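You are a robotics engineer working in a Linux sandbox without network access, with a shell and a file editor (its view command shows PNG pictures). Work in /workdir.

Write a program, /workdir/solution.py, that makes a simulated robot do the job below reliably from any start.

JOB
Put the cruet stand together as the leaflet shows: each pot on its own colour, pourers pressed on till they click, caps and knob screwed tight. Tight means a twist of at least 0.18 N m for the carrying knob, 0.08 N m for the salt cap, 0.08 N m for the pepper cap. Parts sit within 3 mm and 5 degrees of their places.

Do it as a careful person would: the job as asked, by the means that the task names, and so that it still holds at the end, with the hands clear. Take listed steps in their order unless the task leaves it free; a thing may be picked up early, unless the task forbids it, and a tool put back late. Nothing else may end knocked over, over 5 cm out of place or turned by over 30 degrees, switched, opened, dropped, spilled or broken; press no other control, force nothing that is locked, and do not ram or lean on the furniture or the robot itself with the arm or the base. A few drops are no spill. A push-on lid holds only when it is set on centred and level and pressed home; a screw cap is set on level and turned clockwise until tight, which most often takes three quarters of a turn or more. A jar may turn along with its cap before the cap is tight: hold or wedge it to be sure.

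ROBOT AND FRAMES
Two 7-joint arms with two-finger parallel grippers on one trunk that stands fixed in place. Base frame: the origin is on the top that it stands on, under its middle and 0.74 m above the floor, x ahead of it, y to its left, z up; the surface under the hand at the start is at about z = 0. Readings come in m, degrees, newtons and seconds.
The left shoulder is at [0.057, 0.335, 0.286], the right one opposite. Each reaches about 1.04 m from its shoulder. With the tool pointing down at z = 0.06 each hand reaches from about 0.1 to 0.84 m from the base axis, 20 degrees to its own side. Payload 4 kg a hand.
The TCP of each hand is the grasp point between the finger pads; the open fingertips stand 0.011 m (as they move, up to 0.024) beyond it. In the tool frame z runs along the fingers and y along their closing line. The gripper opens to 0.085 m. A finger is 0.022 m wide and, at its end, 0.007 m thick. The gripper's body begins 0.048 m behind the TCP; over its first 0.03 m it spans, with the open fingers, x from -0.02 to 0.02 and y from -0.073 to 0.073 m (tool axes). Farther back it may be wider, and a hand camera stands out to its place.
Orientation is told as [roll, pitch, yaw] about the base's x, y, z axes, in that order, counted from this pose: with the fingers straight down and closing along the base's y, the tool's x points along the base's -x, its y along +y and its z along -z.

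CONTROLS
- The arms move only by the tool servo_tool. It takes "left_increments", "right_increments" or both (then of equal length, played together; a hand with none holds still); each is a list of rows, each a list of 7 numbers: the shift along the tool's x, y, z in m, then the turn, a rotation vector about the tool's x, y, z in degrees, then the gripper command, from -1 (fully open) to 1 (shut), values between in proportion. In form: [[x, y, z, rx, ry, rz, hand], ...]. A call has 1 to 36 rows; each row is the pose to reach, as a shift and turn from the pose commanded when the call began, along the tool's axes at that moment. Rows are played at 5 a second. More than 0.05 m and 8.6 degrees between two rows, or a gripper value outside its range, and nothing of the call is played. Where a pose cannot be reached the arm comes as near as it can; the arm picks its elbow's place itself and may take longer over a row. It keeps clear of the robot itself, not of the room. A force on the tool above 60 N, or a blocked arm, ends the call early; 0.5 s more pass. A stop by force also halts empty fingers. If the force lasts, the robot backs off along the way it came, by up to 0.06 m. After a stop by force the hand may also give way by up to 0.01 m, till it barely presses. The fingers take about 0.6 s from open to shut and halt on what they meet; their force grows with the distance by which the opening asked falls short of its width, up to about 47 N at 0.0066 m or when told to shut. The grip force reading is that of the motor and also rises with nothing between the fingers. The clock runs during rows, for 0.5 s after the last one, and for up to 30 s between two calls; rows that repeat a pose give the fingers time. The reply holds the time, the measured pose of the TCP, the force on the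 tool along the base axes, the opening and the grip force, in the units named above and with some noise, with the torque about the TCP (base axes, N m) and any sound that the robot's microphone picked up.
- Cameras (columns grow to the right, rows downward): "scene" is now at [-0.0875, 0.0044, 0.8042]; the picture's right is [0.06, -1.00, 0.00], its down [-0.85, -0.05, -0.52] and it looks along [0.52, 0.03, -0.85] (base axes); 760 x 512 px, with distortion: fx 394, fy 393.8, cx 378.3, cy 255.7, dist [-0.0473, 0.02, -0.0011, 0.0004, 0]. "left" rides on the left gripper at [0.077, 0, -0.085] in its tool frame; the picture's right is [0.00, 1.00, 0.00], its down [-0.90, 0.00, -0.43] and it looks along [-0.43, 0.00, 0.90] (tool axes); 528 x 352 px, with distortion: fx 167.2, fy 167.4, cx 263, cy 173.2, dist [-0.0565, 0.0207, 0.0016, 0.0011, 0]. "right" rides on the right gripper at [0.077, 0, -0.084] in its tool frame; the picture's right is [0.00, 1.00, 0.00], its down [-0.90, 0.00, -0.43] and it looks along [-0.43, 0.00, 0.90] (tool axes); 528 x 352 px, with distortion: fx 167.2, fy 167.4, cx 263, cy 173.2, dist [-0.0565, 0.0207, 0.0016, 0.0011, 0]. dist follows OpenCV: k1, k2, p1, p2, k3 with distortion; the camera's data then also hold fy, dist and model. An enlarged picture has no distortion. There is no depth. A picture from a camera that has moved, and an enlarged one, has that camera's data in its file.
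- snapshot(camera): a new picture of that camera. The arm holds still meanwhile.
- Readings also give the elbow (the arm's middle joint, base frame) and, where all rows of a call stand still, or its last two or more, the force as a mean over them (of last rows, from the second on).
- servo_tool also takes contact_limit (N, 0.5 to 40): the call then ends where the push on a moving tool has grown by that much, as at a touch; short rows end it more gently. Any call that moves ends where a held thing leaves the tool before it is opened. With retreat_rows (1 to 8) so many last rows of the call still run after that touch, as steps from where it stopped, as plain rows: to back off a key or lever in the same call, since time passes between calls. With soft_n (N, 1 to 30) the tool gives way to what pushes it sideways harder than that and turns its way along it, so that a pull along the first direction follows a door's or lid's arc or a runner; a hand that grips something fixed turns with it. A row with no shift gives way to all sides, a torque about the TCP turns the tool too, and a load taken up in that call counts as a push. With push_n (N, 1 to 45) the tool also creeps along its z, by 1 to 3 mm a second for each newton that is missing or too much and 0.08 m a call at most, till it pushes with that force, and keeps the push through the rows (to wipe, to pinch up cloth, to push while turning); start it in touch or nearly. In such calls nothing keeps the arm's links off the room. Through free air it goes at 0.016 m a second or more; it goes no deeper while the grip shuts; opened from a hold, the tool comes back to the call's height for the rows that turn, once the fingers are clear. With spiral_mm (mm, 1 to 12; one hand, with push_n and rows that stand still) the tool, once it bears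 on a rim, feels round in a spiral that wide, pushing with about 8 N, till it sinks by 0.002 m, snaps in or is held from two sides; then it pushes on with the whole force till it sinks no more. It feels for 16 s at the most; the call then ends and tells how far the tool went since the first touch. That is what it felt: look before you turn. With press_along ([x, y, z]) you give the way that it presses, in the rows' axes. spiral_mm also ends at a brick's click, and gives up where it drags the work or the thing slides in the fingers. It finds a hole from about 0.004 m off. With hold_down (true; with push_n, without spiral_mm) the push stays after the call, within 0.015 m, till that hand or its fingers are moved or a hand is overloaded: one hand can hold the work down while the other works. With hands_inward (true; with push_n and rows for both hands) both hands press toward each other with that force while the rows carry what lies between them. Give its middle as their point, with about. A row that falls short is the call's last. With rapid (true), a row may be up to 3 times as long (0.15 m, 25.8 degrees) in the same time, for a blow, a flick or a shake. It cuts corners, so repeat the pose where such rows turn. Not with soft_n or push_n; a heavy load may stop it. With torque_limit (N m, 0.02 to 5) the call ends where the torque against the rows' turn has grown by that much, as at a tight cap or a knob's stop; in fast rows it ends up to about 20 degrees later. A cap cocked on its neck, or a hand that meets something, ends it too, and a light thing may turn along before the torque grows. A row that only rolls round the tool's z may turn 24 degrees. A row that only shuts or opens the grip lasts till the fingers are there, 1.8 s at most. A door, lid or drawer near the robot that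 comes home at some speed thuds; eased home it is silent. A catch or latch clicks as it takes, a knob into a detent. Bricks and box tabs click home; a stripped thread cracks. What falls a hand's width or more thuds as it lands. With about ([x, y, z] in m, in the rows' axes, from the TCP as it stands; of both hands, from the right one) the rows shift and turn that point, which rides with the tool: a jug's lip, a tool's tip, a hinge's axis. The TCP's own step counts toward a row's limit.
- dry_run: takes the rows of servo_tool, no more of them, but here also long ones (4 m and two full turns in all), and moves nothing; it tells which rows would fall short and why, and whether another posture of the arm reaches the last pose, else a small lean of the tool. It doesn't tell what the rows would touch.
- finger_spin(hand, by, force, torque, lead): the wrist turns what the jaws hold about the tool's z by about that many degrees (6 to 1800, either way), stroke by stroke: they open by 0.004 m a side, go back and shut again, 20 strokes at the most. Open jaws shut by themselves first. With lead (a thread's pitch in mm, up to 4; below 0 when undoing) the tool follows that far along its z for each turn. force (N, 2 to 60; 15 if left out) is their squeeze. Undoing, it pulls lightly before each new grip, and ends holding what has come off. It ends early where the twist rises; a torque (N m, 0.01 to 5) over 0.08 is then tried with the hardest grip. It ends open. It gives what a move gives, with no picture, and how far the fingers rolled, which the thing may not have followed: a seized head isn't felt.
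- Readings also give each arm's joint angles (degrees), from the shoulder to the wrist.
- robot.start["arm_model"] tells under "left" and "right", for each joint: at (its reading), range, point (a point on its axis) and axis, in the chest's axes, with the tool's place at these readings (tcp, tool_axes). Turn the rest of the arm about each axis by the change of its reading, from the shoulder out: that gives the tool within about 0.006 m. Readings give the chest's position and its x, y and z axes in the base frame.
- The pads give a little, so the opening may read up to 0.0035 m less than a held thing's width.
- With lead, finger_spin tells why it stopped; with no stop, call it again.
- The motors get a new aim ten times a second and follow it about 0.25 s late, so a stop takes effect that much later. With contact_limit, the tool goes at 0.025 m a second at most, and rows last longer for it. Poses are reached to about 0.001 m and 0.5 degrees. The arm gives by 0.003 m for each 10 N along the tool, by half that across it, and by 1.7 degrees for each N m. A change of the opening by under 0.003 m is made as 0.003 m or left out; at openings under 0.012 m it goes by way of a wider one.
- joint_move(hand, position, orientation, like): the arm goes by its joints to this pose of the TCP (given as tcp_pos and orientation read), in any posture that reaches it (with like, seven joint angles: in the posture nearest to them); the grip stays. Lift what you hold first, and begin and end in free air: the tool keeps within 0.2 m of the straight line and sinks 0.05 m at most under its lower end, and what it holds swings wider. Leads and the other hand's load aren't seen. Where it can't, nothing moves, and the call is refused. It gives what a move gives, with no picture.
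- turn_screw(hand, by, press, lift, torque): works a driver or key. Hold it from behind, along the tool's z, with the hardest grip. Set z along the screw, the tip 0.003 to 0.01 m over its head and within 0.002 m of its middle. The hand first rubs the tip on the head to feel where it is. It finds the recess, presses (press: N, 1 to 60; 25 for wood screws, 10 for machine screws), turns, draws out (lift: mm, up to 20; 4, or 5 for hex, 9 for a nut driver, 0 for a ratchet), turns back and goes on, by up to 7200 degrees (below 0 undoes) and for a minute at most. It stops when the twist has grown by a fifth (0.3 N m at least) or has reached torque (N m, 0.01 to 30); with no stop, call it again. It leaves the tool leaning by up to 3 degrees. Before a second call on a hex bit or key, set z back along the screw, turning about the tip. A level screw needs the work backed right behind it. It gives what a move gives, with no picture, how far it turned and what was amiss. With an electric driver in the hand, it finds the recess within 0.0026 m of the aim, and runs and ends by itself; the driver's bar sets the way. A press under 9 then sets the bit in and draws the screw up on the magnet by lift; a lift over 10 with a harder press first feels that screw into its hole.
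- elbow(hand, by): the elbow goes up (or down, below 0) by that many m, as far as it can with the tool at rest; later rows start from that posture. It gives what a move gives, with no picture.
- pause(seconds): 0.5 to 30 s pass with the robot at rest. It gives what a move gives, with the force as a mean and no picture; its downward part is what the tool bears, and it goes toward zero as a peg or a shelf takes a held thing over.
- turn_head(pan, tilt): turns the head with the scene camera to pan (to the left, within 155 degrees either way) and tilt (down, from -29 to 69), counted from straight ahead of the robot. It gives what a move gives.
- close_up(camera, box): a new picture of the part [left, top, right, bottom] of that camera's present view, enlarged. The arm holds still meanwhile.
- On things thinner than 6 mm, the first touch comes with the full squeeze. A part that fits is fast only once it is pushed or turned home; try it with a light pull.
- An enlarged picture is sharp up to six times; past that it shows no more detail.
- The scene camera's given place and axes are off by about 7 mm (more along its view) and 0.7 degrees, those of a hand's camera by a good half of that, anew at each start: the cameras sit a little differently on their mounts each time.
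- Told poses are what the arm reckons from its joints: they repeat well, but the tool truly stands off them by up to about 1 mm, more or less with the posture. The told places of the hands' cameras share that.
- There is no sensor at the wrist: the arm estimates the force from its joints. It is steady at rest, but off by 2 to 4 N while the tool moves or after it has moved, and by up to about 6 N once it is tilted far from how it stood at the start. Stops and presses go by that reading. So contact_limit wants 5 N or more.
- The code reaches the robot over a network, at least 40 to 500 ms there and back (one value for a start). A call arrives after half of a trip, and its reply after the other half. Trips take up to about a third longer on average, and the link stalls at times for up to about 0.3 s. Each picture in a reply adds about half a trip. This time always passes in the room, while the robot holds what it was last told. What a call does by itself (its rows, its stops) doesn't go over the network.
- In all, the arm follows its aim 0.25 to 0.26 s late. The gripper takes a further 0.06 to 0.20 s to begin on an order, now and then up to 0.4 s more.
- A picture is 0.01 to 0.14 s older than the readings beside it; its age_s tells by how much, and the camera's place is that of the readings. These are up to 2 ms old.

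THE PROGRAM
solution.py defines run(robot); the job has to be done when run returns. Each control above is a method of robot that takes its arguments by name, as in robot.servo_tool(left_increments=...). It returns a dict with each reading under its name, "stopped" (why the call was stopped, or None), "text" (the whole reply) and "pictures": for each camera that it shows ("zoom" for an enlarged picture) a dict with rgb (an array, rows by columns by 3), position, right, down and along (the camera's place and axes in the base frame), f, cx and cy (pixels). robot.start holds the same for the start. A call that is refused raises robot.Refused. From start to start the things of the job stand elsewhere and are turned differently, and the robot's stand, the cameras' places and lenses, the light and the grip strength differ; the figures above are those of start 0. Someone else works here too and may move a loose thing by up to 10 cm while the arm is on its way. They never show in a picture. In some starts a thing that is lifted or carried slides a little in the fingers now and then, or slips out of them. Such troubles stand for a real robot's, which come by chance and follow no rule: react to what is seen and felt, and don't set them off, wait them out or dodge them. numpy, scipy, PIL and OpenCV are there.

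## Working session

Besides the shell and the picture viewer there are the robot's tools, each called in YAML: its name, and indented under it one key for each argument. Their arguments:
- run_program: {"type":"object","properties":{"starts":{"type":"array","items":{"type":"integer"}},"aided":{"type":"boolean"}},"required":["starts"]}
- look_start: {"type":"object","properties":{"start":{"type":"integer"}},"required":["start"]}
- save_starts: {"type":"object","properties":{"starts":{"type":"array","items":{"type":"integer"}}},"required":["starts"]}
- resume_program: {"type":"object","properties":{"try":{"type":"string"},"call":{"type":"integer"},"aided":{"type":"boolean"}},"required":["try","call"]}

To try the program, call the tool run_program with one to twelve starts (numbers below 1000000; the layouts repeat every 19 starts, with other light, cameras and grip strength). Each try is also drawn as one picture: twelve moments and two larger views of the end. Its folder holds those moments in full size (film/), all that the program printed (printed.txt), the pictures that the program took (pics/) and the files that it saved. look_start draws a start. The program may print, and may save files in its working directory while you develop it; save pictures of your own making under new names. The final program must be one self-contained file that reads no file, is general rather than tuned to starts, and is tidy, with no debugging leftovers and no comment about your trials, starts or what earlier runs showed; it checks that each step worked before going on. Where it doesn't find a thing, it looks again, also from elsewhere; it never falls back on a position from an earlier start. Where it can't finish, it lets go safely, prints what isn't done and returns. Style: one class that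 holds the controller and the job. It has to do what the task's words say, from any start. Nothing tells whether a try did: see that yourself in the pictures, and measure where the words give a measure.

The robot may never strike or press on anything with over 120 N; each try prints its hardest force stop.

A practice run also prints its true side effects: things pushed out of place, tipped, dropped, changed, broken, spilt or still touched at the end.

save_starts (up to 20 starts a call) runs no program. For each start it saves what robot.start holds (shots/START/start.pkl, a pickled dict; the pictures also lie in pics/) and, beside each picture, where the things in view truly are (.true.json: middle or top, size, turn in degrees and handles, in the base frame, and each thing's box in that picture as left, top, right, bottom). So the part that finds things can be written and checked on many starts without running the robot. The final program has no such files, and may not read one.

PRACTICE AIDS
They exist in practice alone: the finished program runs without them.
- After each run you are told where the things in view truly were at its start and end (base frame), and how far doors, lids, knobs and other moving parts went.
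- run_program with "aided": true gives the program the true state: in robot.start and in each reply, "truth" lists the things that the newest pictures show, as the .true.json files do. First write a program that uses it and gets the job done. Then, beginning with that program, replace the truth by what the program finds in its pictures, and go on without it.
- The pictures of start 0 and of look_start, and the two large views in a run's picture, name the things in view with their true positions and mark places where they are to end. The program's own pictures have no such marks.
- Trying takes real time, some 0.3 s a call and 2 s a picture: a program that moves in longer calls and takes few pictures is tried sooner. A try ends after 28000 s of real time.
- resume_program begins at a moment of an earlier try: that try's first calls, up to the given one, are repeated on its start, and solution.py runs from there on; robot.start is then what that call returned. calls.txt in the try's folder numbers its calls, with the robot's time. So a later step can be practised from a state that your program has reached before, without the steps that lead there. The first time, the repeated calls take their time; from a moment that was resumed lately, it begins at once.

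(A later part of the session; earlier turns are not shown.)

run_program:
  starts: [101,102,103,104,105,106,107,108,109,110]

```text
start 101: the program ran to its end; ended at 2031 s after 936 calls; force stops 0; side effects: none; picture: runs/029_start101/film.png
truly, at the start (base frame, m): cruet stand foot middle [0.48, 0.03, 0.079], turned 98.0 degrees; holder plate middle [0.437, -0.24, 0.012], turned 90.0 degrees; handle sleeve middle [0.4, 0.35, 0.054], turned 90.0 degrees; oil cruet middle [0.553, -0.302, 0.059], turned 90.0 degrees; vinegar cruet middle [0.553, -0.178, 0.059], turned 90.0 degrees; salt shaker middle [0.47, 0.21, 0.034], turned 90.0 degrees; pepper shaker middle [0.46, 0.282, 0.034], turned 144.0 degrees; piri-piri bottle middle [0.4, 0.21, 0.047], turned 90.0 degrees; toothpick pot middle [0.4, 0.28, 0.041], turned 90.0 degrees; carrying knob middle [0.475, 0.361, 0.019], turned 123.0 degrees; oil pourer middle [0.613, -0.268, 0.023], turned 90.0 degrees; vinegar pourer middle [0.613, -0.212, 0.023], turned 90.0 degrees; salt cap middle [0.546, 0.226, 0.011], turned 128.0 degrees; pepper cap middle [0.545, 0.28, 0.011], turned 90.0 degrees; shaker tray middle [0.505, 0.28, 0.013], turned 90.0 degrees; cruet tray middle [0.505, -0.24, 0.006], turned 90.0 degrees
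truly, at the end (base frame, m): cruet stand foot middle [0.477, 0.027, 0.079], turned 96.0 degrees; holder plate middle [0.478, 0.028, 0.038], turned 96.0 degrees; handle sleeve middle [0.477, 0.027, 0.096], turned 49.0 degrees; oil cruet middle [0.451, -0.022, 0.061], turned 131.0 degrees; vinegar cruet middle [0.44, 0.07, 0.061], turned 180.0 degrees; salt shaker middle [0.517, 0.004, 0.036], turned -120.0 degrees; pepper shaker middle [0.511, 0.058, 0.036], turned -43.0 degrees; piri-piri bottle middle [0.476, 0.188, 0.02], turned -82.0 degrees; toothpick pot middle [0.4, 0.28, 0.041], turned 90.0 degrees; carrying knob middle [0.477, 0.027, 0.161], turned 91.0 degrees; oil pourer middle [0.451, -0.022, 0.125], turned 112.0 degrees; vinegar pourer middle [0.44, 0.07, 0.125], turned -178.0 degrees; salt cap middle [0.517, 0.004, 0.065], turned -38.0 degrees; pepper cap middle [0.511, 0.058, 0.065], turned -99.0 degrees; shaker tray middle [0.505, 0.28, 0.013], turned 90.0 degrees; cruet tray middle [0.505, -0.24, 0.006], turned 90.0 degrees
holder plate: in place
the handle sleeve is not seen from above: trying again
the handle sleeve is not seen from above: trying again
handle sleeve: in place
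the carrying knob is not where it was: trying again
carrying knob: in place
oil cruet: in place
vinegar cruet: in place
oil pourer: in place
vinegar pourer: in place
salt shaker: in place
pepper shaker: in place
salt cap: in place
pepper cap: in place
the piri-piri bottle has slipped out of the fingers: trying again
the piri-piri bottle is not to be seen: trying again
the piri-piri bottle is not to be seen: trying again
the piri-piri bottle is not to be seen: trying again
the piri-piri bottle is not to be seen: trying again
giving up: the piri-piri bottle is not to be seen
not done: piri-piri bottle, toothpick pot

start 102: the program ran to its end; ended at 1786 s after 767 calls; force stops 0; side effects: none; picture: runs/029_start102/film.png
truly, at the start (base frame, m): cruet stand foot middle [0.5, -0.03, 0.079], turned 82.0 degrees; holder plate middle [0.437, -0.29, 0.012], turned 90.0 degrees; handle sleeve middle [0.4, 0.3, 0.054], turned 90.0 degrees; oil cruet middle [0.553, -0.352, 0.059], turned 90.0 degrees; vinegar cruet middle [0.553, -0.228, 0.059], turned 90.0 degrees; salt shaker middle [0.47, 0.16, 0.034], turned 90.0 degrees; pepper shaker middle [0.472, 0.277, 0.034], turned 1.0 degrees; piri-piri bottle middle [0.4, 0.16, 0.047], turned 90.0 degrees; toothpick pot middle [0.4, 0.23, 0.041], turned 90.0 degrees; carrying knob middle [0.528, 0.289, 0.019], turned 47.0 degrees; oil pourer middle [0.613, -0.318, 0.023], turned 90.0 degrees; vinegar pourer middle [0.613, -0.262, 0.023], turned 90.0 degrees; salt cap middle [0.545, 0.16, 0.011], turned 90.0 degrees; pepper cap middle [0.545, 0.23, 0.011], turned 90.0 degrees; shaker tray middle [0.505, 0.23, 0.013], turned 90.0 degrees; cruet tray middle [0.505, -0.29, 0.006], turned 90.0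 degrees
truly, at the end (base frame, m): cruet stand foot middle [0.5, -0.03, 0.079], turned 82.0 degrees; holder plate middle [0.501, -0.03, 0.038], turned 82.0 degrees; handle sleeve middle [0.5, -0.03, 0.096], turned 57.0 degrees; oil cruet middle [0.463, -0.07, 0.061], turned 130.0 degrees; vinegar cruet middle [0.477, 0.022, 0.061], turned 175.0 degrees; salt shaker middle [0.533, -0.061, 0.036], turned 82.0 degrees; pepper shaker middle [0.541, -0.008, 0.036], turned 33.0 degrees; piri-piri bottle middle [0.526, -0.114, 0.049], turned 51.0 degrees; toothpick pot middle [0.548, 0.043, 0.043], turned 165.0 degrees; carrying knob middle [0.5, -0.03, 0.161], turned 5.0 degrees; oil pourer middle [0.463, -0.07, 0.125], turned 96.0 degrees; vinegar pourer middle [0.477, 0.022, 0.125], turned 91.0 degrees; salt cap middle [0.533, -0.061, 0.065], turned 129.0 degrees; pepper cap middle [0.541, -0.008, 0.065], turned 126.0 degrees; cruet tray middle [0.505, -0.29, 0.006], turned 90.0 degrees; shaker tray middle [0.505, 0.23, 0.013], turned 90.0 degrees
holder plate: in place
handle sleeve: in place
carrying knob: in place
oil cruet: in place
vinegar cruet: in place
oil pourer: in place
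the vinegar pourer is not where it was: trying again
vinegar pourer: in place
salt shaker: in place
pepper shaker: in place
salt cap: in place
pepper cap: in place
piri-piri bottle: in place
toothpick pot: in place
the cruet stand is complete

start 103: the program ran to its end; ended at 1628 s after 731 calls; force stops 0; side effects: none; picture: runs/029_start103/film.png
truly, at the start (base frame, m): cruet stand foot middle [0.429, -0.036, 0.079], turned 128.0 degrees; holder plate middle [0.585, -0.25, 0.012], turned 135.0 degrees; handle sleeve middle [0.141, 0.141, 0.054], turned 135.0 degrees; oil cruet middle [0.711, -0.211, 0.059], turned 135.0 degrees; vinegar cruet middle [0.623, -0.124, 0.059], turned 135.0 degrees; salt shaker middle [0.29, 0.092, 0.034], turned 135.0 degrees; pepper shaker middle [0.24, 0.141, 0.034], turned 135.0 degrees; piri-piri bottle middle [0.24, 0.042, 0.047], turned 135.0 degrees; toothpick pot middle [0.191, 0.092, 0.041], turned 135.0 degrees; carrying knob middle [0.215, 0.242, 0.019], turned 39.0 degrees; oil pourer middle [0.729, -0.145, 0.023], turned 135.0 degrees; vinegar pourer middle [0.689, -0.105, 0.023], turned 135.0 degrees; salt cap middle [0.356, 0.17, 0.011], turned 95.0 degrees; pepper cap middle [0.288, 0.206, 0.011], turned 65.0 degrees; cruet stand leaflet middle [0.252, -0.225, 0.133], turned 130.0 degrees; shaker tray middle [0.265, 0.166, 0.013], turned 135.0 degrees
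truly, at the end (base frame, m): cruet stand foot middle [0.429, -0.037, 0.079], turned 127.0 degrees; holder plate middle [0.429, -0.037, 0.038], turned 127.0 degrees; handle sleeve middle [0.429, -0.037, 0.096], turned 107.0 degrees; oil cruet middle [0.431, -0.092, 0.061], turned -163.0 degrees; vinegar cruet middle [0.376, -0.019, 0.061], turned 119.0 degrees; salt shaker middle [0.476, -0.037, 0.036], turned 133.0 degrees; pepper shaker middle [0.442, 0.007, 0.036], turned 163.0 degrees; piri-piri bottle middle [0.506, -0.079, 0.049], turned 161.0 degrees; toothpick pot middle [0.41, 0.049, 0.043], turned 164.0 degrees; carrying knob middle [0.429, -0.037, 0.161], turned -86.0 degrees; oil pourer middle [0.431, -0.092, 0.125], turned -175.0 degrees; vinegar pourer middle [0.376, -0.019, 0.125], turned 101.0 degrees; salt cap middle [0.476, -0.037, 0.065], turned -129.0 degrees; pepper cap middle [0.442, 0.007, 0.065], turned 144.0 degrees; cruet stand leaflet middle [0.252, -0.225, 0.133], turned 130.0 degrees
holder plate: in place
handle sleeve: in place
carrying knob: in place
oil cruet: in place
vinegar cruet: in place
oil pourer: in place
vinegar pourer: in place
salt shaker: in place
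pepper shaker: in place
salt cap: in place
pepper cap: in place
piri-piri bottle: in place
toothpick pot: in place
the cruet stand is complete

start 104: the program ran to its end; ended at 1894 s after 714 calls; force stops 0; side effects: none; picture: runs/029_start104/film.png
truly, at the start (base frame, m): cruet stand foot middle [0.518, -0.025, 0.079], turned 101.0 degrees; holder plate middle [0.437, -0.29, 0.012], turned 90.0 degrees; handle sleeve middle [0.4, 0.3, 0.054], turned 90.0 degrees; oil cruet middle [0.553, -0.352, 0.059], turned 90.0 degrees; vinegar cruet middle [0.553, -0.228, 0.059], turned 90.0 degrees; salt shaker middle [0.47, 0.16, 0.034], turned 90.0 degrees; pepper shaker middle [0.47, 0.23, 0.034], turned 90.0 degrees; piri-piri bottle middle [0.4, 0.16, 0.047], turned 90.0 degrees; toothpick pot middle [0.4, 0.23, 0.041], turned 90.0 degrees; carrying knob middle [0.47, 0.3, 0.019], turned 90.0 degrees; oil pourer middle [0.613, -0.318, 0.023], turned 90.0 degrees; vinegar pourer middle [0.613, -0.262, 0.023], turned 90.0 degrees; salt cap middle [0.545, 0.16, 0.011], turned 90.0 degrees; pepper cap middle [0.55, 0.253, 0.011], turned 142.0 degrees; cruet stand leaflet middle [0.166, -0.002, 0.133], turned 89.0 degrees; shaker tray middle [0.505, 0.23, 0.013], turned 90.0 degrees
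truly, at the end (base frame, m): cruet stand foot middle [0.519, -0.025, 0.079], turned 101.0 degrees; holder plate middle [0.519, -0.025, 0.038], turned 101.0 degrees; handle sleeve middle [0.518, -0.025, 0.096], turned 75.0 degrees; oil cruet middle [0.497, -0.076, 0.061], turned 143.0 degrees; vinegar cruet middle [0.479, 0.014, 0.061], turned 58.0 degrees; salt shaker middle [0.559, -0.045, 0.036], turned -132.0 degrees; pepper shaker middle [0.55, 0.007, 0.036], turned -65.0 degrees; piri-piri bottle middle [0.571, -0.096, 0.049], turned -16.0 degrees; toothpick pot middle [0.54, 0.059, 0.043], turned 105.0 degrees; carrying knob middle [0.519, -0.025, 0.161], turned 95.0 degrees; oil pourer middle [0.497, -0.076, 0.125], turned 107.0 degrees; vinegar pourer middle [0.479, 0.014, 0.125], turned 72.0 degrees; salt cap middle [0.559, -0.045, 0.065], turned -91.0 degrees; pepper cap middle [0.55, 0.007, 0.065], turned -17.0 degrees; cruet tray middle [0.505, -0.29, 0.006], turned 90.0 degrees; shaker tray middle [0.505, 0.23, 0.013], turned 90.0 degrees
holder plate: in place
handle sleeve: in place
carrying knob: in place
oil cruet: in place
vinegar cruet: in place
oil pourer: in place
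vinegar pourer: in place
salt shaker: in place
pepper shaker: in place
salt cap: in place
pepper cap: in place
piri-piri bottle: in place
toothpick pot: in place
the cruet stand is complete

start 105: the program ran to its end; ended at 1751 s after 722 calls; force stops 0; side effects: none; picture: runs/029_start105/film.png
truly, at the start (base frame, m): cruet stand foot middle [0.499, -0.033, 0.079], turned 91.0 degrees; holder plate middle [0.437, -0.29, 0.012], turned 90.0 degrees; handle sleeve middle [0.4, 0.3, 0.054], turned 90.0 degrees; oil cruet middle [0.553, -0.352, 0.059], turned 90.0 degrees; vinegar cruet middle [0.553, -0.228, 0.059], turned 90.0 degrees; salt shaker middle [0.47, 0.16, 0.034], turned 90.0 degrees; pepper shaker middle [0.47, 0.23, 0.034], turned 90.0 degrees; piri-piri bottle middle [0.4, 0.16, 0.047], turned 90.0 degrees; toothpick pot middle [0.4, 0.23, 0.041], turned 90.0 degrees; carrying knob middle [0.518, 0.32, 0.019], turned -116.0 degrees; oil pourer middle [0.613, -0.318, 0.023], turned 90.0 degrees; vinegar pourer middle [0.613, -0.262, 0.023], turned 90.0 degrees; salt cap middle [0.545, 0.16, 0.011], turned 90.0 degrees; pepper cap middle [0.549, 0.218, 0.011], turned 121.0 degrees; shaker tray middle [0.505, 0.23, 0.013], turned 90.0 degrees; cruet tray middle [0.505, -0.29, 0.006], turned 90.0 degrees
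truly, at the end (base frame, m): cruet stand foot middle [0.5, -0.033, 0.079], turned 92.0 degrees; holder plate middle [0.499, -0.033, 0.038], turned 91.0 degrees; handle sleeve middle [0.499, -0.033, 0.096], turned 59.0 degrees; oil cruet middle [0.469, -0.08, 0.061], turned 134.0 degrees; vinegar cruet middle [0.466, 0.013, 0.061], turned 178.0 degrees; salt shaker middle [0.536, -0.058, 0.036], turned -144.0 degrees; pepper shaker middle [0.535, -0.005, 0.036], turned -76.0 degrees; piri-piri bottle middle [0.537, -0.111, 0.049], turned -26.0 degrees; toothpick pot middle [0.534, 0.048, 0.043], turned 172.0 degrees; carrying knob middle [0.5, -0.033, 0.161], turned -97.0 degrees; oil pourer middle [0.469, -0.08, 0.125], turned 97.0 degrees; vinegar pourer middle [0.466, 0.013, 0.125], turned -174.0 degrees; salt cap middle [0.536, -0.058, 0.065], turned -102.0 degrees; pepper cap middle [0.535, -0.005, 0.065], turned -46.0 degrees; cruet tray middle [0.505, -0.29, 0.006], turned 90.0 degrees; shaker tray middle [0.505, 0.23, 0.013], turned 90.0 degrees
holder plate: in place
handle sleeve: in place
carrying knob: in place
oil cruet: in place
vinegar cruet: in place
oil pourer: in place
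vinegar pourer: in place
salt shaker: in place
pepper shaker: in place
salt cap: in place
pepper cap: in place
piri-piri bottle: in place
toothpick pot: in place
the cruet stand is complete

start 106: the program ran to its end; ended at 1628 s after 739 calls; force stops 0; side effects: none; picture: runs/029_start106/film.png
truly, at the start (base frame, m): cruet stand foot middle [0.506, 0.083, 0.079], turned 84.0 degrees; holder plate middle [0.437, -0.19, 0.012], turned 90.0 degrees; handle sleeve middle [0.4, 0.4, 0.054], turned 90.0 degrees; oil cruet middle [0.553, -0.252, 0.059], turned 90.0 degrees; vinegar cruet middle [0.553, -0.128, 0.059], turned 90.0 degrees; salt shaker middle [0.47, 0.26, 0.034], turned 90.0 degrees; pepper shaker middle [0.47, 0.33, 0.034], turned 90.0 degrees; piri-piri bottle middle [0.4, 0.26, 0.047], turned 90.0 degrees; toothpick pot middle [0.4, 0.33, 0.041], turned 90.0 degrees; carrying knob middle [0.485, 0.394, 0.019], turned -114.0 degrees; oil pourer middle [0.613, -0.218, 0.023], turned 90.0 degrees; vinegar pourer middle [0.613, -0.162, 0.023], turned 90.0 degrees; salt cap middle [0.545, 0.26, 0.011], turned 90.0 degrees; pepper cap middle [0.533, 0.314, 0.011], turned -14.0 degrees; cruet stand leaflet middle [0.172, 0.032, 0.133], turned 92.0 degrees; cruet tray middle [0.505, -0.19, 0.006], turned 90.0 degrees
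truly, at the end (base frame, m): cruet stand foot middle [0.507, 0.083, 0.079], turned 84.0 degrees; holder plate middle [0.507, 0.082, 0.038], turned 84.0 degrees; handle sleeve middle [0.506, 0.083, 0.096], turned 36.0 degrees; oil cruet middle [0.471, 0.04, 0.061], turned 125.0 degrees; vinegar cruet middle [0.48, 0.132, 0.061], turned 164.0 degrees; salt shaker middle [0.541, 0.053, 0.036], turned -162.0 degrees; pepper shaker middle [0.546, 0.106, 0.036], turned 110.0 degrees; piri-piri bottle middle [0.535, -0.001, 0.049], turned 56.0 degrees; toothpick pot middle [0.551, 0.158, 0.043], turned 146.0 degrees; carrying knob middle [0.507, 0.083, 0.161], turned -109.0 degrees; oil pourer middle [0.471, 0.04, 0.125], turned 99.0 degrees; vinegar pourer middle [0.48, 0.132, 0.125], turned 178.0 degrees; salt cap middle [0.541, 0.053, 0.065], turned -113.0 degrees; pepper cap middle [0.546, 0.106, 0.065], turned 6.0 degrees; shaker tray middle [0.505, 0.33, 0.013], turned 90.0 degrees; cruet tray middle [0.505, -0.19, 0.006], turned 90.0 degrees
holder plate: in place
handle sleeve: in place
the carrying knob is not where it was: trying again
carrying knob: in place
oil cruet: in place
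vinegar cruet: in place
oil pourer: in place
vinegar pourer: in place
salt shaker: in place
pepper shaker: in place
salt cap: in place
pepper cap: in place
piri-piri bottle: in place
toothpick pot: in place
the cruet stand is complete

start 107: the program ran to its end; ended at 1614 s after 745 calls; force stops 0; side effects: none; picture: runs/029_start107/film.png
truly, at the start (base frame, m): cruet stand foot middle [0.485, 0.017, 0.079], turned 79.0 degrees; holder plate middle [0.437, -0.24, 0.012], turned 90.0 degrees; handle sleeve middle [0.397, 0.349, 0.054], turned 89.0 degrees; oil cruet middle [0.553, -0.302, 0.059], turned 90.0 degrees; vinegar cruet middle [0.553, -0.178, 0.059], turned 90.0 degrees; salt shaker middle [0.466, 0.208, 0.034], turned 89.0 degrees; pepper shaker middle [0.486, 0.294, 0.034], turned 125.0 degrees; piri-piri bottle middle [0.396, 0.209, 0.047], turned 89.0 degrees; toothpick pot middle [0.397, 0.279, 0.041], turned 89.0 degrees; carrying knob middle [0.479, 0.359, 0.019], turned 124.0 degrees; oil pourer middle [0.613, -0.268, 0.023], turned 90.0 degrees; vinegar pourer middle [0.613, -0.212, 0.023], turned 90.0 degrees; salt cap middle [0.562, 0.228, 0.011], turned 102.0 degrees; pepper cap middle [0.542, 0.278, 0.011], turned 89.0 degrees; shaker tray middle [0.502, 0.278, 0.013], turned 89.0 degrees; cruet tray middle [0.505, -0.24, 0.006], turned 90.0 degrees
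truly, at the end (base frame, m): cruet stand foot middle [0.486, 0.016, 0.079], turned 79.0 degrees; holder plate middle [0.486, 0.016, 0.038], turned 79.0 degrees; handle sleeve middle [0.485, 0.016, 0.096], turned 50.0 degrees; oil cruet middle [0.446, -0.024, 0.061], turned 125.0 degrees; vinegar cruet middle [0.464, 0.068, 0.061], turned 161.0 degrees; salt shaker middle [0.516, -0.016, 0.036], turned -153.0 degrees; pepper shaker middle [0.527, 0.037, 0.036], turned 38.0 degrees; piri-piri bottle middle [0.506, -0.069, 0.049], turned 48.0 degrees; toothpick pot middle [0.536, 0.086, 0.043], turned 152.0 degrees; carrying knob middle [0.486, 0.016, 0.161], turned -21.0 degrees; oil pourer middle [0.446, -0.024, 0.125], turned 103.0 degrees; vinegar pourer middle [0.464, 0.068, 0.125], turned 176.0 degrees; salt cap middle [0.516, -0.016, 0.065], turned -143.0 degrees; pepper cap middle [0.527, 0.037, 0.065], turned 4.0 degrees; shaker tray middle [0.501, 0.278, 0.013], turned 89.0 degrees; cruet tray middle [0.505, -0.24, 0.006], turned 90.0 degrees
holder plate: in place
handle sleeve: in place
carrying knob: in place
oil cruet: in place
vinegar cruet: in place
oil pourer: in place
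vinegar pourer: in place
salt shaker: in place
pepper shaker: in place
salt cap: in place
pepper cap: in place
piri-piri bottle: in place
toothpick pot: in place
the cruet stand is complete

start 108: the program ran to its end; ended at 1588 s after 717 calls; force stops 0; side effects: none; picture: runs/029_start108/film.png
truly, at the start (base frame, m): cruet stand foot middle [0.512, -0.03, 0.079], turned 85.0 degrees; holder plate middle [0.437, -0.29, 0.012], turned 90.0 degrees; handle sleeve middle [0.391, 0.299, 0.054], turned 92.0 degrees; oil cruet middle [0.553, -0.352, 0.059], turned 90.0 degrees; vinegar cruet middle [0.553, -0.228, 0.059], turned 90.0 degrees; salt shaker middle [0.467, 0.162, 0.034], turned 92.0 degrees; pepper shaker middle [0.464, 0.232, 0.034], turned 92.0 degrees; piri-piri bottle middle [0.397, 0.16, 0.047], turned 92.0 degrees; toothpick pot middle [0.394, 0.23, 0.041], turned 92.0 degrees; carrying knob middle [0.498, 0.291, 0.019], turned 3.0 degrees; oil pourer middle [0.613, -0.318, 0.023], turned 90.0 degrees; vinegar pourer middle [0.613, -0.262, 0.023], turned 90.0 degrees; salt cap middle [0.581, 0.158, 0.011], turned 41.0 degrees; pepper cap middle [0.539, 0.236, 0.011], turned 92.0 degrees; shaker tray middle [0.499, 0.234, 0.013], turned 92.0 degrees; cruet tray middle [0.505, -0.29, 0.006], turned 90.0 degrees
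truly, at the end (base frame, m): cruet stand foot middle [0.513, -0.03, 0.079], turned 86.0 degrees; holder plate middle [0.513, -0.031, 0.038], turned 86.0 degrees; handle sleeve middle [0.513, -0.03, 0.096], turned 75.0 degrees; oil cruet middle [0.478, -0.074, 0.061], turned 130.0 degrees; vinegar cruet middle [0.485, 0.019, 0.061], turned 177.0 degrees; salt shaker middle [0.548, -0.059, 0.036], turned -168.0 degrees; pepper shaker middle [0.552, -0.005, 0.036], turned -104.0 degrees; piri-piri bottle middle [0.544, -0.112, 0.049], turned -29.0 degrees; toothpick pot middle [0.555, 0.046, 0.043], turned 170.0 degrees; carrying knob middle [0.513, -0.03, 0.161], turned -89.0 degrees; oil pourer middle [0.478, -0.074, 0.125], turned 96.0 degrees; vinegar pourer middle [0.485, 0.019, 0.125], turned -179.0 degrees; salt cap middle [0.548, -0.059, 0.065], turned -167.0 degrees; pepper cap middle [0.552, -0.005, 0.065], turned -106.0 degrees; cruet tray middle [0.505, -0.29, 0.006], turned 90.0 degrees; shaker tray middle [0.499, 0.234, 0.013], turned 92.0 degrees
holder plate: in place
handle sleeve: in place
carrying knob: in place
oil cruet: in place
vinegar cruet: in place
oil pourer: in place
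vinegar pourer: in place
salt shaker: in place
pepper shaker: in place
salt cap: in place
pepper cap: in place
piri-piri bottle: in place
toothpick pot: in place
the cruet stand is complete

start 109: the program ran to its end; ended at 1586 s after 729 calls; force stops 0; side effects: none; picture: runs/029_start109/film.png
truly, at the start (base frame, m): cruet stand foot middle [0.487, -0.087, 0.079], turned 93.0 degrees; holder plate middle [0.437, -0.34, 0.012], turned 90.0 degrees; handle sleeve middle [0.393, 0.251, 0.054], turned 90.0 degrees; oil cruet middle [0.553, -0.402, 0.059], turned 90.0 degrees; vinegar cruet middle [0.553, -0.278, 0.059], turned 90.0 degrees; salt shaker middle [0.462, 0.111, 0.034], turned 90.0 degrees; pepper shaker middle [0.462, 0.181, 0.034], turned 90.0 degrees; piri-piri bottle middle [0.392, 0.111, 0.047], turned 90.0 degrees; toothpick pot middle [0.392, 0.181, 0.041], turned 90.0 degrees; carrying knob middle [0.463, 0.251, 0.019], turned 90.0 degrees; oil pourer middle [0.613, -0.368, 0.023], turned 90.0 degrees; vinegar pourer middle [0.613, -0.312, 0.023], turned 90.0 degrees; salt cap middle [0.562, 0.132, 0.011], turned 7.0 degrees; pepper cap middle [0.522, 0.23, 0.011], turned -97.0 degrees; cruet stand leaflet middle [0.209, -0.072, 0.133], turned 90.0 degrees; shaker tray middle [0.497, 0.181, 0.013], turned 90.0 degrees
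truly, at the end (base frame, m): cruet stand foot middle [0.408, -0.098, 0.079], turned 90.0 degrees; holder plate middle [0.408, -0.098, 0.038], turned 89.0 degrees; handle sleeve middle [0.408, -0.097, 0.096], turned 59.0 degrees; oil cruet middle [0.376, -0.142, 0.061], turned 140.0 degrees; vinegar cruet middle [0.377, -0.05, 0.061], turned -175.0 degrees; salt shaker middle [0.444, -0.124, 0.036], turned -171.0 degrees; pepper shaker middle [0.445, -0.071, 0.036], turned -58.0 degrees; piri-piri bottle middle [0.443, -0.179, 0.049], turned 65.0 degrees; toothpick pot middle [0.446, -0.019, 0.043], turned 97.0 degrees; carrying knob middle [0.408, -0.098, 0.161], turned 72.0 degrees; oil pourer middle [0.376, -0.142, 0.125], turned 100.0 degrees; vinegar pourer middle [0.377, -0.05, 0.125], turned -179.0 degrees; salt cap middle [0.444, -0.124, 0.065], turned 162.0 degrees; pepper cap middle [0.445, -0.071, 0.065], turned 107.0 degrees; cruet tray middle [0.505, -0.34, 0.006], turned 90.0 degrees; shaker tray middle [0.497, 0.181, 0.013], turned 90.0 degrees
the foot is not where it was: trying again
holder plate: in place
handle sleeve: in place
the stand has been moved: trying again
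carrying knob: in place
oil cruet: in place
vinegar cruet: in place
oil pourer: in place
vinegar pourer: in place
salt shaker: in place
pepper shaker: in place
salt cap: in place
pepper cap: in place
piri-piri bottle: in place
toothpick pot: in place
the cruet stand is complete

start 110: the program ran to its end; ended at 1549 s after 711 calls; force stops 0; side effects: none; picture: runs/029_start110/film.png
truly, at the start (base frame, m): cruet stand foot middle [0.429, -0.039, 0.079], turned 127.0 degrees; holder plate middle [0.585, -0.249, 0.012], turned 135.0 degrees; handle sleeve middle [0.141, 0.141, 0.054], turned 135.0 degrees; oil cruet middle [0.711, -0.211, 0.059], turned 135.0 degrees; vinegar cruet middle [0.623, -0.123, 0.059], turned 135.0 degrees; salt shaker middle [0.29, 0.092, 0.034], turned 135.0 degrees; pepper shaker middle [0.24, 0.142, 0.034], turned 135.0 degrees; piri-piri bottle middle [0.24, 0.043, 0.047], turned 135.0 degrees; toothpick pot middle [0.191, 0.092, 0.041], turned 135.0 degrees; carrying knob middle [0.192, 0.181, 0.019], turned -139.0 degrees; oil pourer middle [0.729, -0.145, 0.023], turned 135.0 degrees; vinegar pourer middle [0.689, -0.105, 0.023], turned 135.0 degrees; salt cap middle [0.343, 0.145, 0.011], turned 135.0 degrees; pepper cap middle [0.308, 0.188, 0.011], turned -137.0 degrees; shaker tray middle [0.265, 0.166, 0.013], turned 135.0 degrees; cruet stand leaflet middle [0.226, -0.21, 0.133], turned 139.0 degrees
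truly, at the end (base frame, m): cruet stand foot middle [0.429, -0.038, 0.079], turned 127.0 degrees; holder plate middle [0.43, -0.038, 0.038], turned 127.0 degrees; handle sleeve middle [0.43, -0.038, 0.096], turned 105.0 degrees; oil cruet middle [0.432, -0.094, 0.061], turned -163.0 degrees; vinegar cruet middle [0.377, -0.02, 0.061], turned 119.0 degrees; salt shaker middle [0.476, -0.038, 0.036], turned 138.0 degrees; pepper shaker middle [0.442, 0.006, 0.036], turned -83.0 degrees; piri-piri bottle middle [0.506, -0.08, 0.049], turned 161.0 degrees; toothpick pot middle [0.411, 0.048, 0.043], turned 168.0 degrees; carrying knob middle [0.429, -0.038, 0.161], turned 132.0 degrees; oil pourer middle [0.432, -0.094, 0.125], turned -173.0 degrees; vinegar pourer middle [0.377, -0.02, 0.125], turned 102.0 degrees; salt cap middle [0.476, -0.038, 0.065], turned -69.0 degrees; pepper cap middle [0.442, 0.006, 0.065], turned -35.0 degrees; cruet stand leaflet middle [0.226, -0.21, 0.133], turned 139.0 degrees
holder plate: in place
handle sleeve: in place
carrying knob: in place
oil cruet: in place
vinegar cruet: in place
oil pourer: in place
vinegar pourer: in place
salt shaker: in place
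pepper shaker: in place
salt cap: in place
pepper cap: in place
piri-piri bottle: in place
toothpick pot: in place
the cruet stand is complete
```

View /workdir/runs/029_start101/film.png

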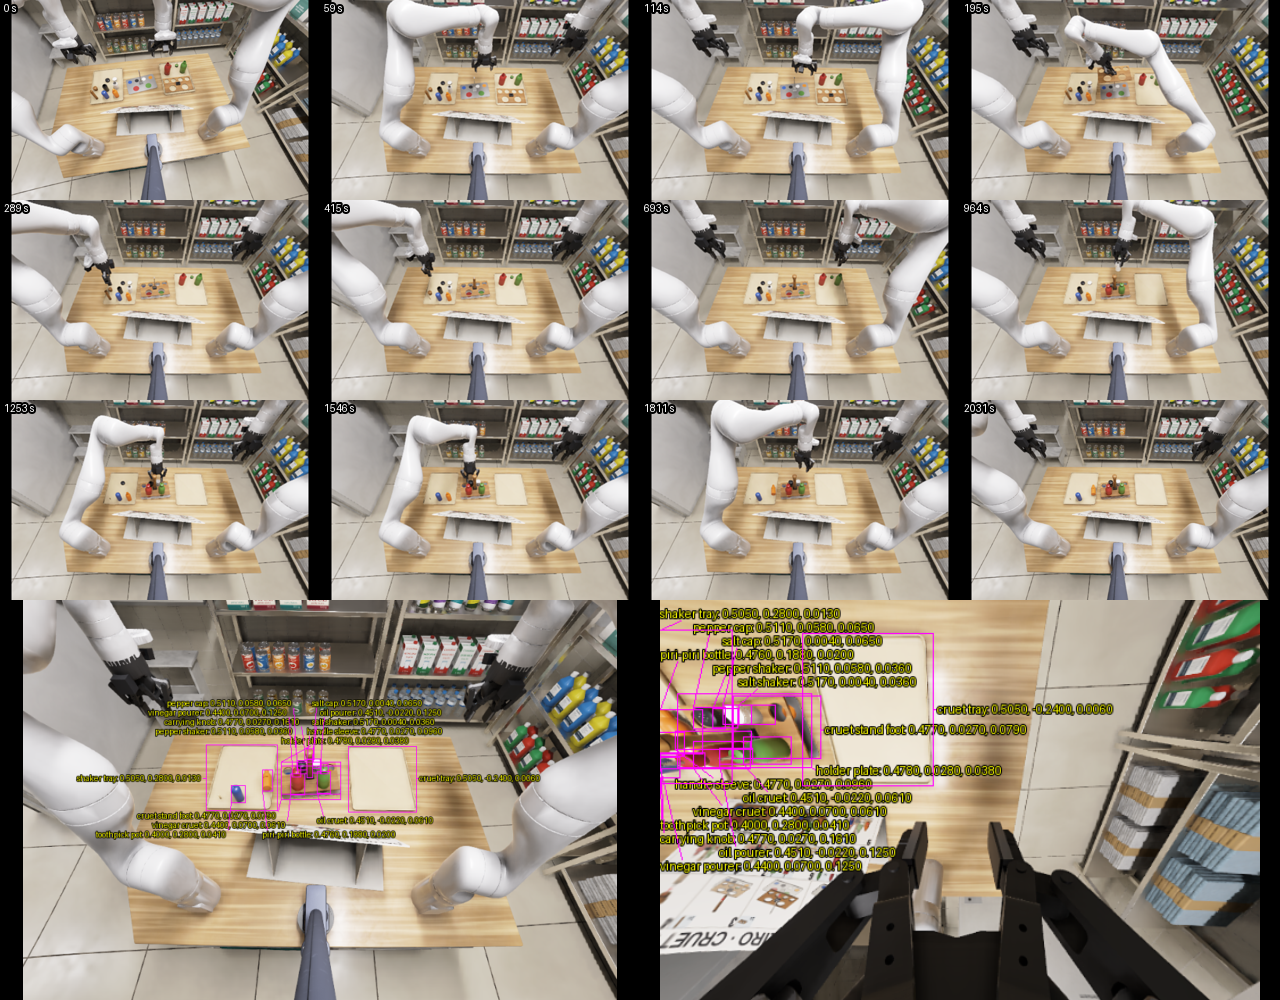

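```bash
cd /workdir; cp solution.py dev/core_029.py; ls runs/029_start101/pics | wc -l; ls runs/029_start101/pics | grep png | tail -150 | tr '\n' ' '; echo; sed -n 1,5p runs/029_start101/calls.txt; cat dev/wrap.py; cat dev/x1.py; cat dev/sum.py; cat dev/show.py
```

```text
604
422_zoom.png 423_zoom.png 432_zoom.png 433_zoom.png 438_zoom.png 439_zoom.png 443_zoom.png 449_zoom.png 450_zoom.png 454_zoom.png 455_zoom.png 464_zoom.png 465_zoom.png 467_zoom.png 468_zoom.png 474_zoom.png 479_zoom.png 480_zoom.png 484_zoom.png 485_zoom.png 486_zoom.png 496_zoom.png 625_zoom.png 626_zoom.png 628_zoom.png 629_zoom.png 633_zoom.png 639_zoom.png 640_zoom.png 644_zoom.png 645_zoom.png 646_zoom.png 655_zoom.png 783_zoom.png 784_zoom.png 786_zoom.png 787_zoom.png 791_zoom.png 798_zoom.png 799_zoom.png 800_zoom.png 801_zoom.png 803_zoom.png 805_zoom.png 808_zoom.png 810_zoom.png 811_zoom.png 812_zoom.png 816_zoom.png 817_zoom.png 819_zoom.png 821_zoom.png 822_zoom.png 825_zoom.png 826_zoom.png 828_zoom.png 829_zoom.png 832_zoom.png 833_zoom.png 836_zoom.png 837_zoom.png 838_zoom.png 839_zoom.png 841_zoom.png 843_zoom.png 845_zoom.png 847_zoom.png 848_zoom.png 849_zoom.png 850_zoom.png 854_zoom.png 855_zoom.png 856_zoom.png 857_zoom.png 859_zoom.png 861_zoom.png 862_zoom.png 866_zoom.png 867_zoom.png 869_zoom.png 870_zoom.png 873_zoom.png 874_zoom.png 877_zoom.png 878_zoom.png 879_zoom.png 880_zoom.png 882_zoom.png 884_zoom.png 886_zoom.png 888_zoom.png 889_zoom.png 890_zoom.png 894_zoom.png 895_zoom.png 896_zoom.png 898_zoom.png 900_zoom.png 901_zoom.png 904_zoom.png 905_zoom.png 907_zoom.png 908_zoom.png 911_zoom.png 912_zoom.png 915_zoom.png 916_zoom.png 917_zoom.png 918_zoom.png 921_zoom.png 923_zoom.png 925_zoom.png 927_zoom.png 928_zoom.png 929_zoom.png 930_zoom.png 934_zoom.png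 935_zoom.png 936_zoom.png 938_zoom.png 940_zoom.png 941_zoom.png 944_zoom.png 945_zoom.png 947_zoom.png 948_zoom.png 951_zoom.png 952_zoom.png 955_zoom.png 956_zoom.png 957_zoom.png 959_zoom.png 961_zoom.png 963_zoom.png 965_zoom.png 966_zoom.png 967_zoom.png 968_zoom.png 972_zoom.png 973_zoom.png 974_zoom.png 976_zoom.png 978_zoom.png 979_zoom.png 983_zoom.png 984_zoom.png 986_zoom.png 987_zoom.png 990_zoom.png 991_zoom.png 
1 1.4 s servo_tool
2 3.0 s servo_tool
3 10.9 s joint_move
4 18.3 s joint_move
5 19.6 s turn_head
"""development wrapper: logs what core does against the truth"""
import glob,sys,pickle,time,traceback,builtins,numpy as np,cv2
sys.path.insert(0,'/workdir/dev')
import core
from core import *
def r1(a,k=1e3): return np.round(np.array(a,float)*k,1).tolist()
class Dev(CruetStand):
    def __init__(s,robot):
        s.f=open('dev.txt','w'); s.truth={}; s.n=0; s.pics=[]; s.depth=0
        super().__init__(robot); s.keep(robot.start); s.start0=dict(robot.start)
    def log(s,*a): print('%d %.0f'%(s.n,s.readings.get('clock',0)),*a,file=s.f,flush=True)
    def keep(s,r):
        for t in r.get('truth',[]): s.truth[t['name']]=t
    def call(s,c,**a):
        r=super().call(c,**a); s.n+=1; s.keep(r)
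        if c not in('close_up','snapshot'):
            h=a.get('hand') or ('left' if 'left_increments' in a else 'right')
            ex=[l[:130] for l in r["text"].split("\n") if "joints allow" not in l and not l.startswith(('clock','left_','right_','chest','head pan'))]
            ex=['TOUCH' if 'force on the tool changed' in l else l for l in ex]
            s.log('  .',c[:5],h[0],len(a.get(h+'_increments',[])),{k:v for k,v in a.items() if k in('contact_limit','push_n','spiral_mm','by')} or '',r1(r[h+'_tcp_pos']),r1(s.pose(h)[3:],1),'F',r[h+'_force'],'Tz',r[h+'_wrist_torque'][2],'w',r[h+'_grip_width'],'J67',r[h+'_joint angles'][5:],ex or '')
        elif c=='close_up': s.lastpic=r['pictures']['zoom']
        return r
    def look(s,cam,pts):
        v=super().look(cam,pts); v.n=s.n
        s.pics.append(dict(n=s.n,cam=cam,pic={**s.lastpic,'rgb':None},tool=v.tool,opening=v.opening,truth=dict(s.truth),state=pickle.dumps((s.stand,s.loose,s.held,s.set_on,s.trims)),jpg=cv2.imencode('.jpg',s.lastpic['rgb'],[1,97])[1],by=sys._getframe(1).f_code.co_name+'<'+sys._getframe(2).f_code.co_name))
        return v
    def err(s,name,pose):
        t=s.truth.get('cruet stand foot' if name in('foot','post') else name)
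        if not t: return ''
        return 'err %s z%.0f tilt %s'%(r1(pose[:2]-np.array(t['centre'][:2])),(pose[2]-t['foot_top_z'][0])*1e3,t['tilt'])+(' yaw %.1f'%nearest_angle(pose[5]-t['yaw'],0) if name in('foot','holder plate') else '')
    def fit(s,views,name,pose,*a,**k):
        p,sup=super().fit(views,name,pose,*a,**k); by=sys._getframe(1).f_code.co_name
        if by not in('spot','<listcomp>','see_held') : s.log('  fit',by,[v.n for v in views][:3],name,'sup %.2f'%sup,r1(p[:3]),'moved',r1(p[:3]-pose[:3]),r1(p[3:]-pose[3:],1),s.err(name,p))
        return p,sup
    def spot(s,v,name,m,reach):
        p,sup=super().spot(v,name,m,reach); s.log('  spot',sys._getframe(1).f_code.co_name,v.n,name,'sup %.2f'%sup,'' if p is None else s.err(name,p)); return p,sup
    def see_held(s):
        h=s.held; old=h.hold.copy(); ol=h.lean; super().see_held(); t=s.truth.get(h.name); tr=''
        if t:
            p,R=s.tool(h.hand); tr='true %s tilt %s'%(r1(R.T@(np.array(t['centre'])-[0,0,t['size'][2]/2]-p)-old),t['tilt'])
        s.log(' held',h.name,'SLID' if (old!=h.hold).any() else 'same','change',r1(h.hold-old),'lean %.1f'%(h.lean-ol),'sup 0 0',tr)
    def rims_near(s,v,p):
        r=super().rims_near(v,p); s.log(' rims',[(round(np.degrees(np.arctan2(*(c-p[:3])[1::-1]))),round(np.hypot(*(c-p[:3])[:2])*1e3-1000)) for _,c in r]); return r
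    def plan(s,name):
        r=super().plan(name); s.log(' plan',name,r[0],r[1],round(r[2])); return r
    def twist(s,h,p):
        t=super().twist(h,p); s.tw=getattr(s,'tw',[])+[t]
        if len(s.tw)%2==0: s.log(' twist %.3f'%(s.tw[-2]-s.tw[-1]))
        return t
    def feel_top(s,h,a):
        z=super().feel_top(h,a); s.log(' top %.2f'%(z*1e3)); return z
    def mount(s,name):
        s.log('== mount',name)
        try: super().mount(name)
        except RuntimeError as e: s.log('!! trouble',name,e); raise
        t=s.truth.get(name); s.log('== done',name,t and (t['centre'],t['foot_top_z'],t['tilt']))
    def run(s):
        try: super().run()
        except Exception: s.log('!! crash',traceback.format_exc()); print('CRASH',traceback.format_exc()[-700:])
        finally: dump(s)
def run(robot):
    out=[]; core.print=lambda *a:out.append(' '.join(map(str,a)))
    Dev(robot).run()
    print([l for l in out if 'in place' not in l])

def revive(robot,d,n,**state):
    """the controller as it was at call n of run d"""
    L,start=pickle.load(open('/workdir/runs/%s/log.pkl'%d,'rb'))
    s=Dev(SimpleNamespace(start=start)); s.robot=robot; s.n=n
    e=[e for e in L if e['n']<=n][-1]; s.stand,s.loose,s.held,s.set_on,s.trims=pickle.loads(e['state']); s.truth=e['truth']
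    s.call('pause',seconds=.5); s.lenses['scene']=s.call('snapshot',camera='scene')['pictures']['scene']
    for h in SIDES: s.openings[h]=0 if s.held and s.held.hand==h else min(s.readings[h+'_grip_width'],.085)
    s.done=list(s.set_on); s.__dict__.update(state); return s
def dump(s): pickle.dump((s.pics,s.start0),open('log.pkl','wb'))
from wrap import *
def run(robot):
    s=revive(robot,'024_start7',513); name='pepper cap'; s.bad_headings=[]
    hand,middle,lean=s.come_onto(name,0.0,CAP.rests+.02,35); print(hand,middle,lean)
    place,hold=s.seat(name),s.hold(CAP,lean); opening=.04; push=0
    def at(z,a): return s.hand_pose(np.r_[place[:2],z],middle+a,lean,hold)
    def touch():
        s.move(hand,at(.085,0)+[0,0,GIVE*push,0,0]); s.grip(hand,0); s.move(hand,at(.08,0)); s.lower(hand,at(.062,0)); z=s.pose(hand)[2]; F=s.readings[hand+'_force'][2]
        s.move(hand,at(.08,0)); s.grip(hand,.044); s.move(hand,at(.064,0)); return round(z*1e3,2),F
    print('touch',touch(),touch())
    plan=[(20,35,max(.060-.0004*k,.0575)) for k in range(8)]+[(28,35,.0575)]+[(14,35,.061)]*3+[(20,10,.061)]*2+[(28,10,.061)]*3+[(36,10,.061)]*2
    for k,(p,sw,z) in enumerate(plan):
        arc=[at(z,a) for a in np.linspace(sw,-sw,11 if sw>20 else 4)]
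        s.openings[hand]=opening
        if push: s.play(hand,[s.pose(hand)+[0,0,GIVE*push,0,0]])
        s.move(hand,arc[0]); s.grip(hand,0); z0=s.pose(hand)[2]; push=p
        s.play(hand,[s.pose(hand)]*3+arc[1:],push_n=push)
        T=CruetStand.twist(s,hand,name); s.call('pause',seconds=1); T-=CruetStand.twist(s,hand,name); F=s.readings[hand+'_force']
        s.look_at(hand,name,place); c,h=s.truth[name],s.truth['pepper shaker']; z1=s.pose(hand)[2]
        s.grip(hand,opening)
        print(s.n-1,p,sw,'T%.0f'%(T*100),np.round(F).astype(int).tolist(),r1([z0,z1]),int(h['yaw']),round((c['yaw']-h['yaw'])%360),int(c['foot_top_z'][0]*1e3),int(h['foot_top_z'][0]*1e3))
        if k in(8,11,18): print('touch',touch()); push=0
    dump(s)
"""sum.py run [-v]: condensed log; without -v only what is unusual"""
import sys,glob,re,numpy as np
V='-v' in sys.argv
for d in sorted(glob.glob('/workdir/runs/'+sys.argv[1]+'*'),key=lambda d:int(d.split('start')[-1])):
    out=[]; last=None; tw=[]; cur=['calib']; parts=[cur]
    for l in open(d+'/dev.txt'):
        w=l.split()
        if len(w)<3: continue
        if '== mount' in l: cur=['%s@%s'%(w[4][:4]+' '+w[5][:4],w[0])]; parts.append(cur); last=None
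        elif w[2]=='plan':
            p='%s%s/%s'%(w[-3][0],w[-2],w[-1])
            if last!=p and V: cur.append(p)
            last=p
        elif w[2]=='fit' and w[3]!='calibrate':
            m=re.search(r'sup (\S+).*err \[(.*?), (.*?)\]',l); k={'pick':'p','match':'t','aim':'a','confirm':'c','on_seat':'c'}.get(w[3],w[3])
            if m:
                err=np.hypot(float(m[2]),float(m[3]))
                if V or float(m[1])<{'t':.55,'a':.2}.get(k,.35) or err>2.6: cur.append('%s%s(%.1f)@%s'%(k,m[1][1:],err,w[0]))
        elif w[2]=='held':
            m=re.search(r'(\w+) change (\[.*?\]) lean (\S+) sup (\S+) (\S+)(?: true (\[.*?\]) tilt (\S+))?',l); v=eval(m[2]); t=eval(m[6] or '[0,0,0]')
            if V or m[1]=='SLID' or np.linalg.norm(t)>2.8 or float(m[7] or 0)>2: cur.append('%s@%s[%.0f,%.0f/%.0f]%s>%s T[%.0f,%.0f/%s]'%(m[1],w[0],v[0],v[2],float(m[3]),m[4][1:],m[5][1:],t[0],t[2],m[7]))
        elif w[2]=='twist': cur.append('%.0f'%(float(w[3])*100)) if V or abs(float(w[3]))>.045 else cur.append('.')
        elif w[2]=='top': cur.append('|%s|'%w[3][:-1])
        elif w[2]=='!!': cur.append('!!'+' '.join(w[3:] if w[3]=='crash' else w[6:])+'@'+w[0])
        elif w[2]=='.':
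            if 'spiral' in l: cur.append('SPIRAL@'+w[0])
            if 'heard' in l and (V or 'snap' not in l): cur.append(re.search(r"heard: ([^']*)",l)[1][:20].upper()+'@'+w[0])
            if 'left the tool' in l and (V or not re.search(r' w 0.01[0-3]',l)): cur.append('LEFT@'+w[0])
            if 'force on the tool' in l and 'TOUCH' not in l: cur.append('FORCE@'+w[0])
    print('##',d.split('/')[-1],('\n' if V else '; ').join(re.sub(r'(\. )+\.?',lambda m:'(%d) '%m[0].count('.'),' '.join(p)) for p in parts if len(p)>1))
"""show.py run n[:name] ... : logged pictures with the outline of a thing at its true pose"""
from off import *
d=glob.glob('/workdir/runs/'+sys.argv[1]+'*')[0]; L,start=load(d); s=make(start); ims=[]
for a in sys.argv[2:]:
    n,_,name=a.partition(':'); e=[e for e in L if e['n']==int(n)][0]; v=recall(s,e); im=v.rgb
    if name:
        name=[k for k in [*PARTS,'foot'] if name in k][0]; t=e['truth']['cruet stand foot' if name=='foot' else name]; p=tpose(t)
        if s.stand is None: s.stand=tpose(e['truth']['cruet stand foot'])
        im=overlay(s,v,placed(p,s.outline(v,name,p)[0])[0],1.5)
    im=im.copy(); cv2.putText(im,f"{n} {e['cam']} {e['by']}",(4,16),0,.55,(255,0,255),2); ims.append(im)
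k=len(ims); save('/tmp/a.png',ims,1 if k==1 else 2 if k<=4 else 3,(900,640) if k==1 else (600,420) if k<=4 else (440,320))
```

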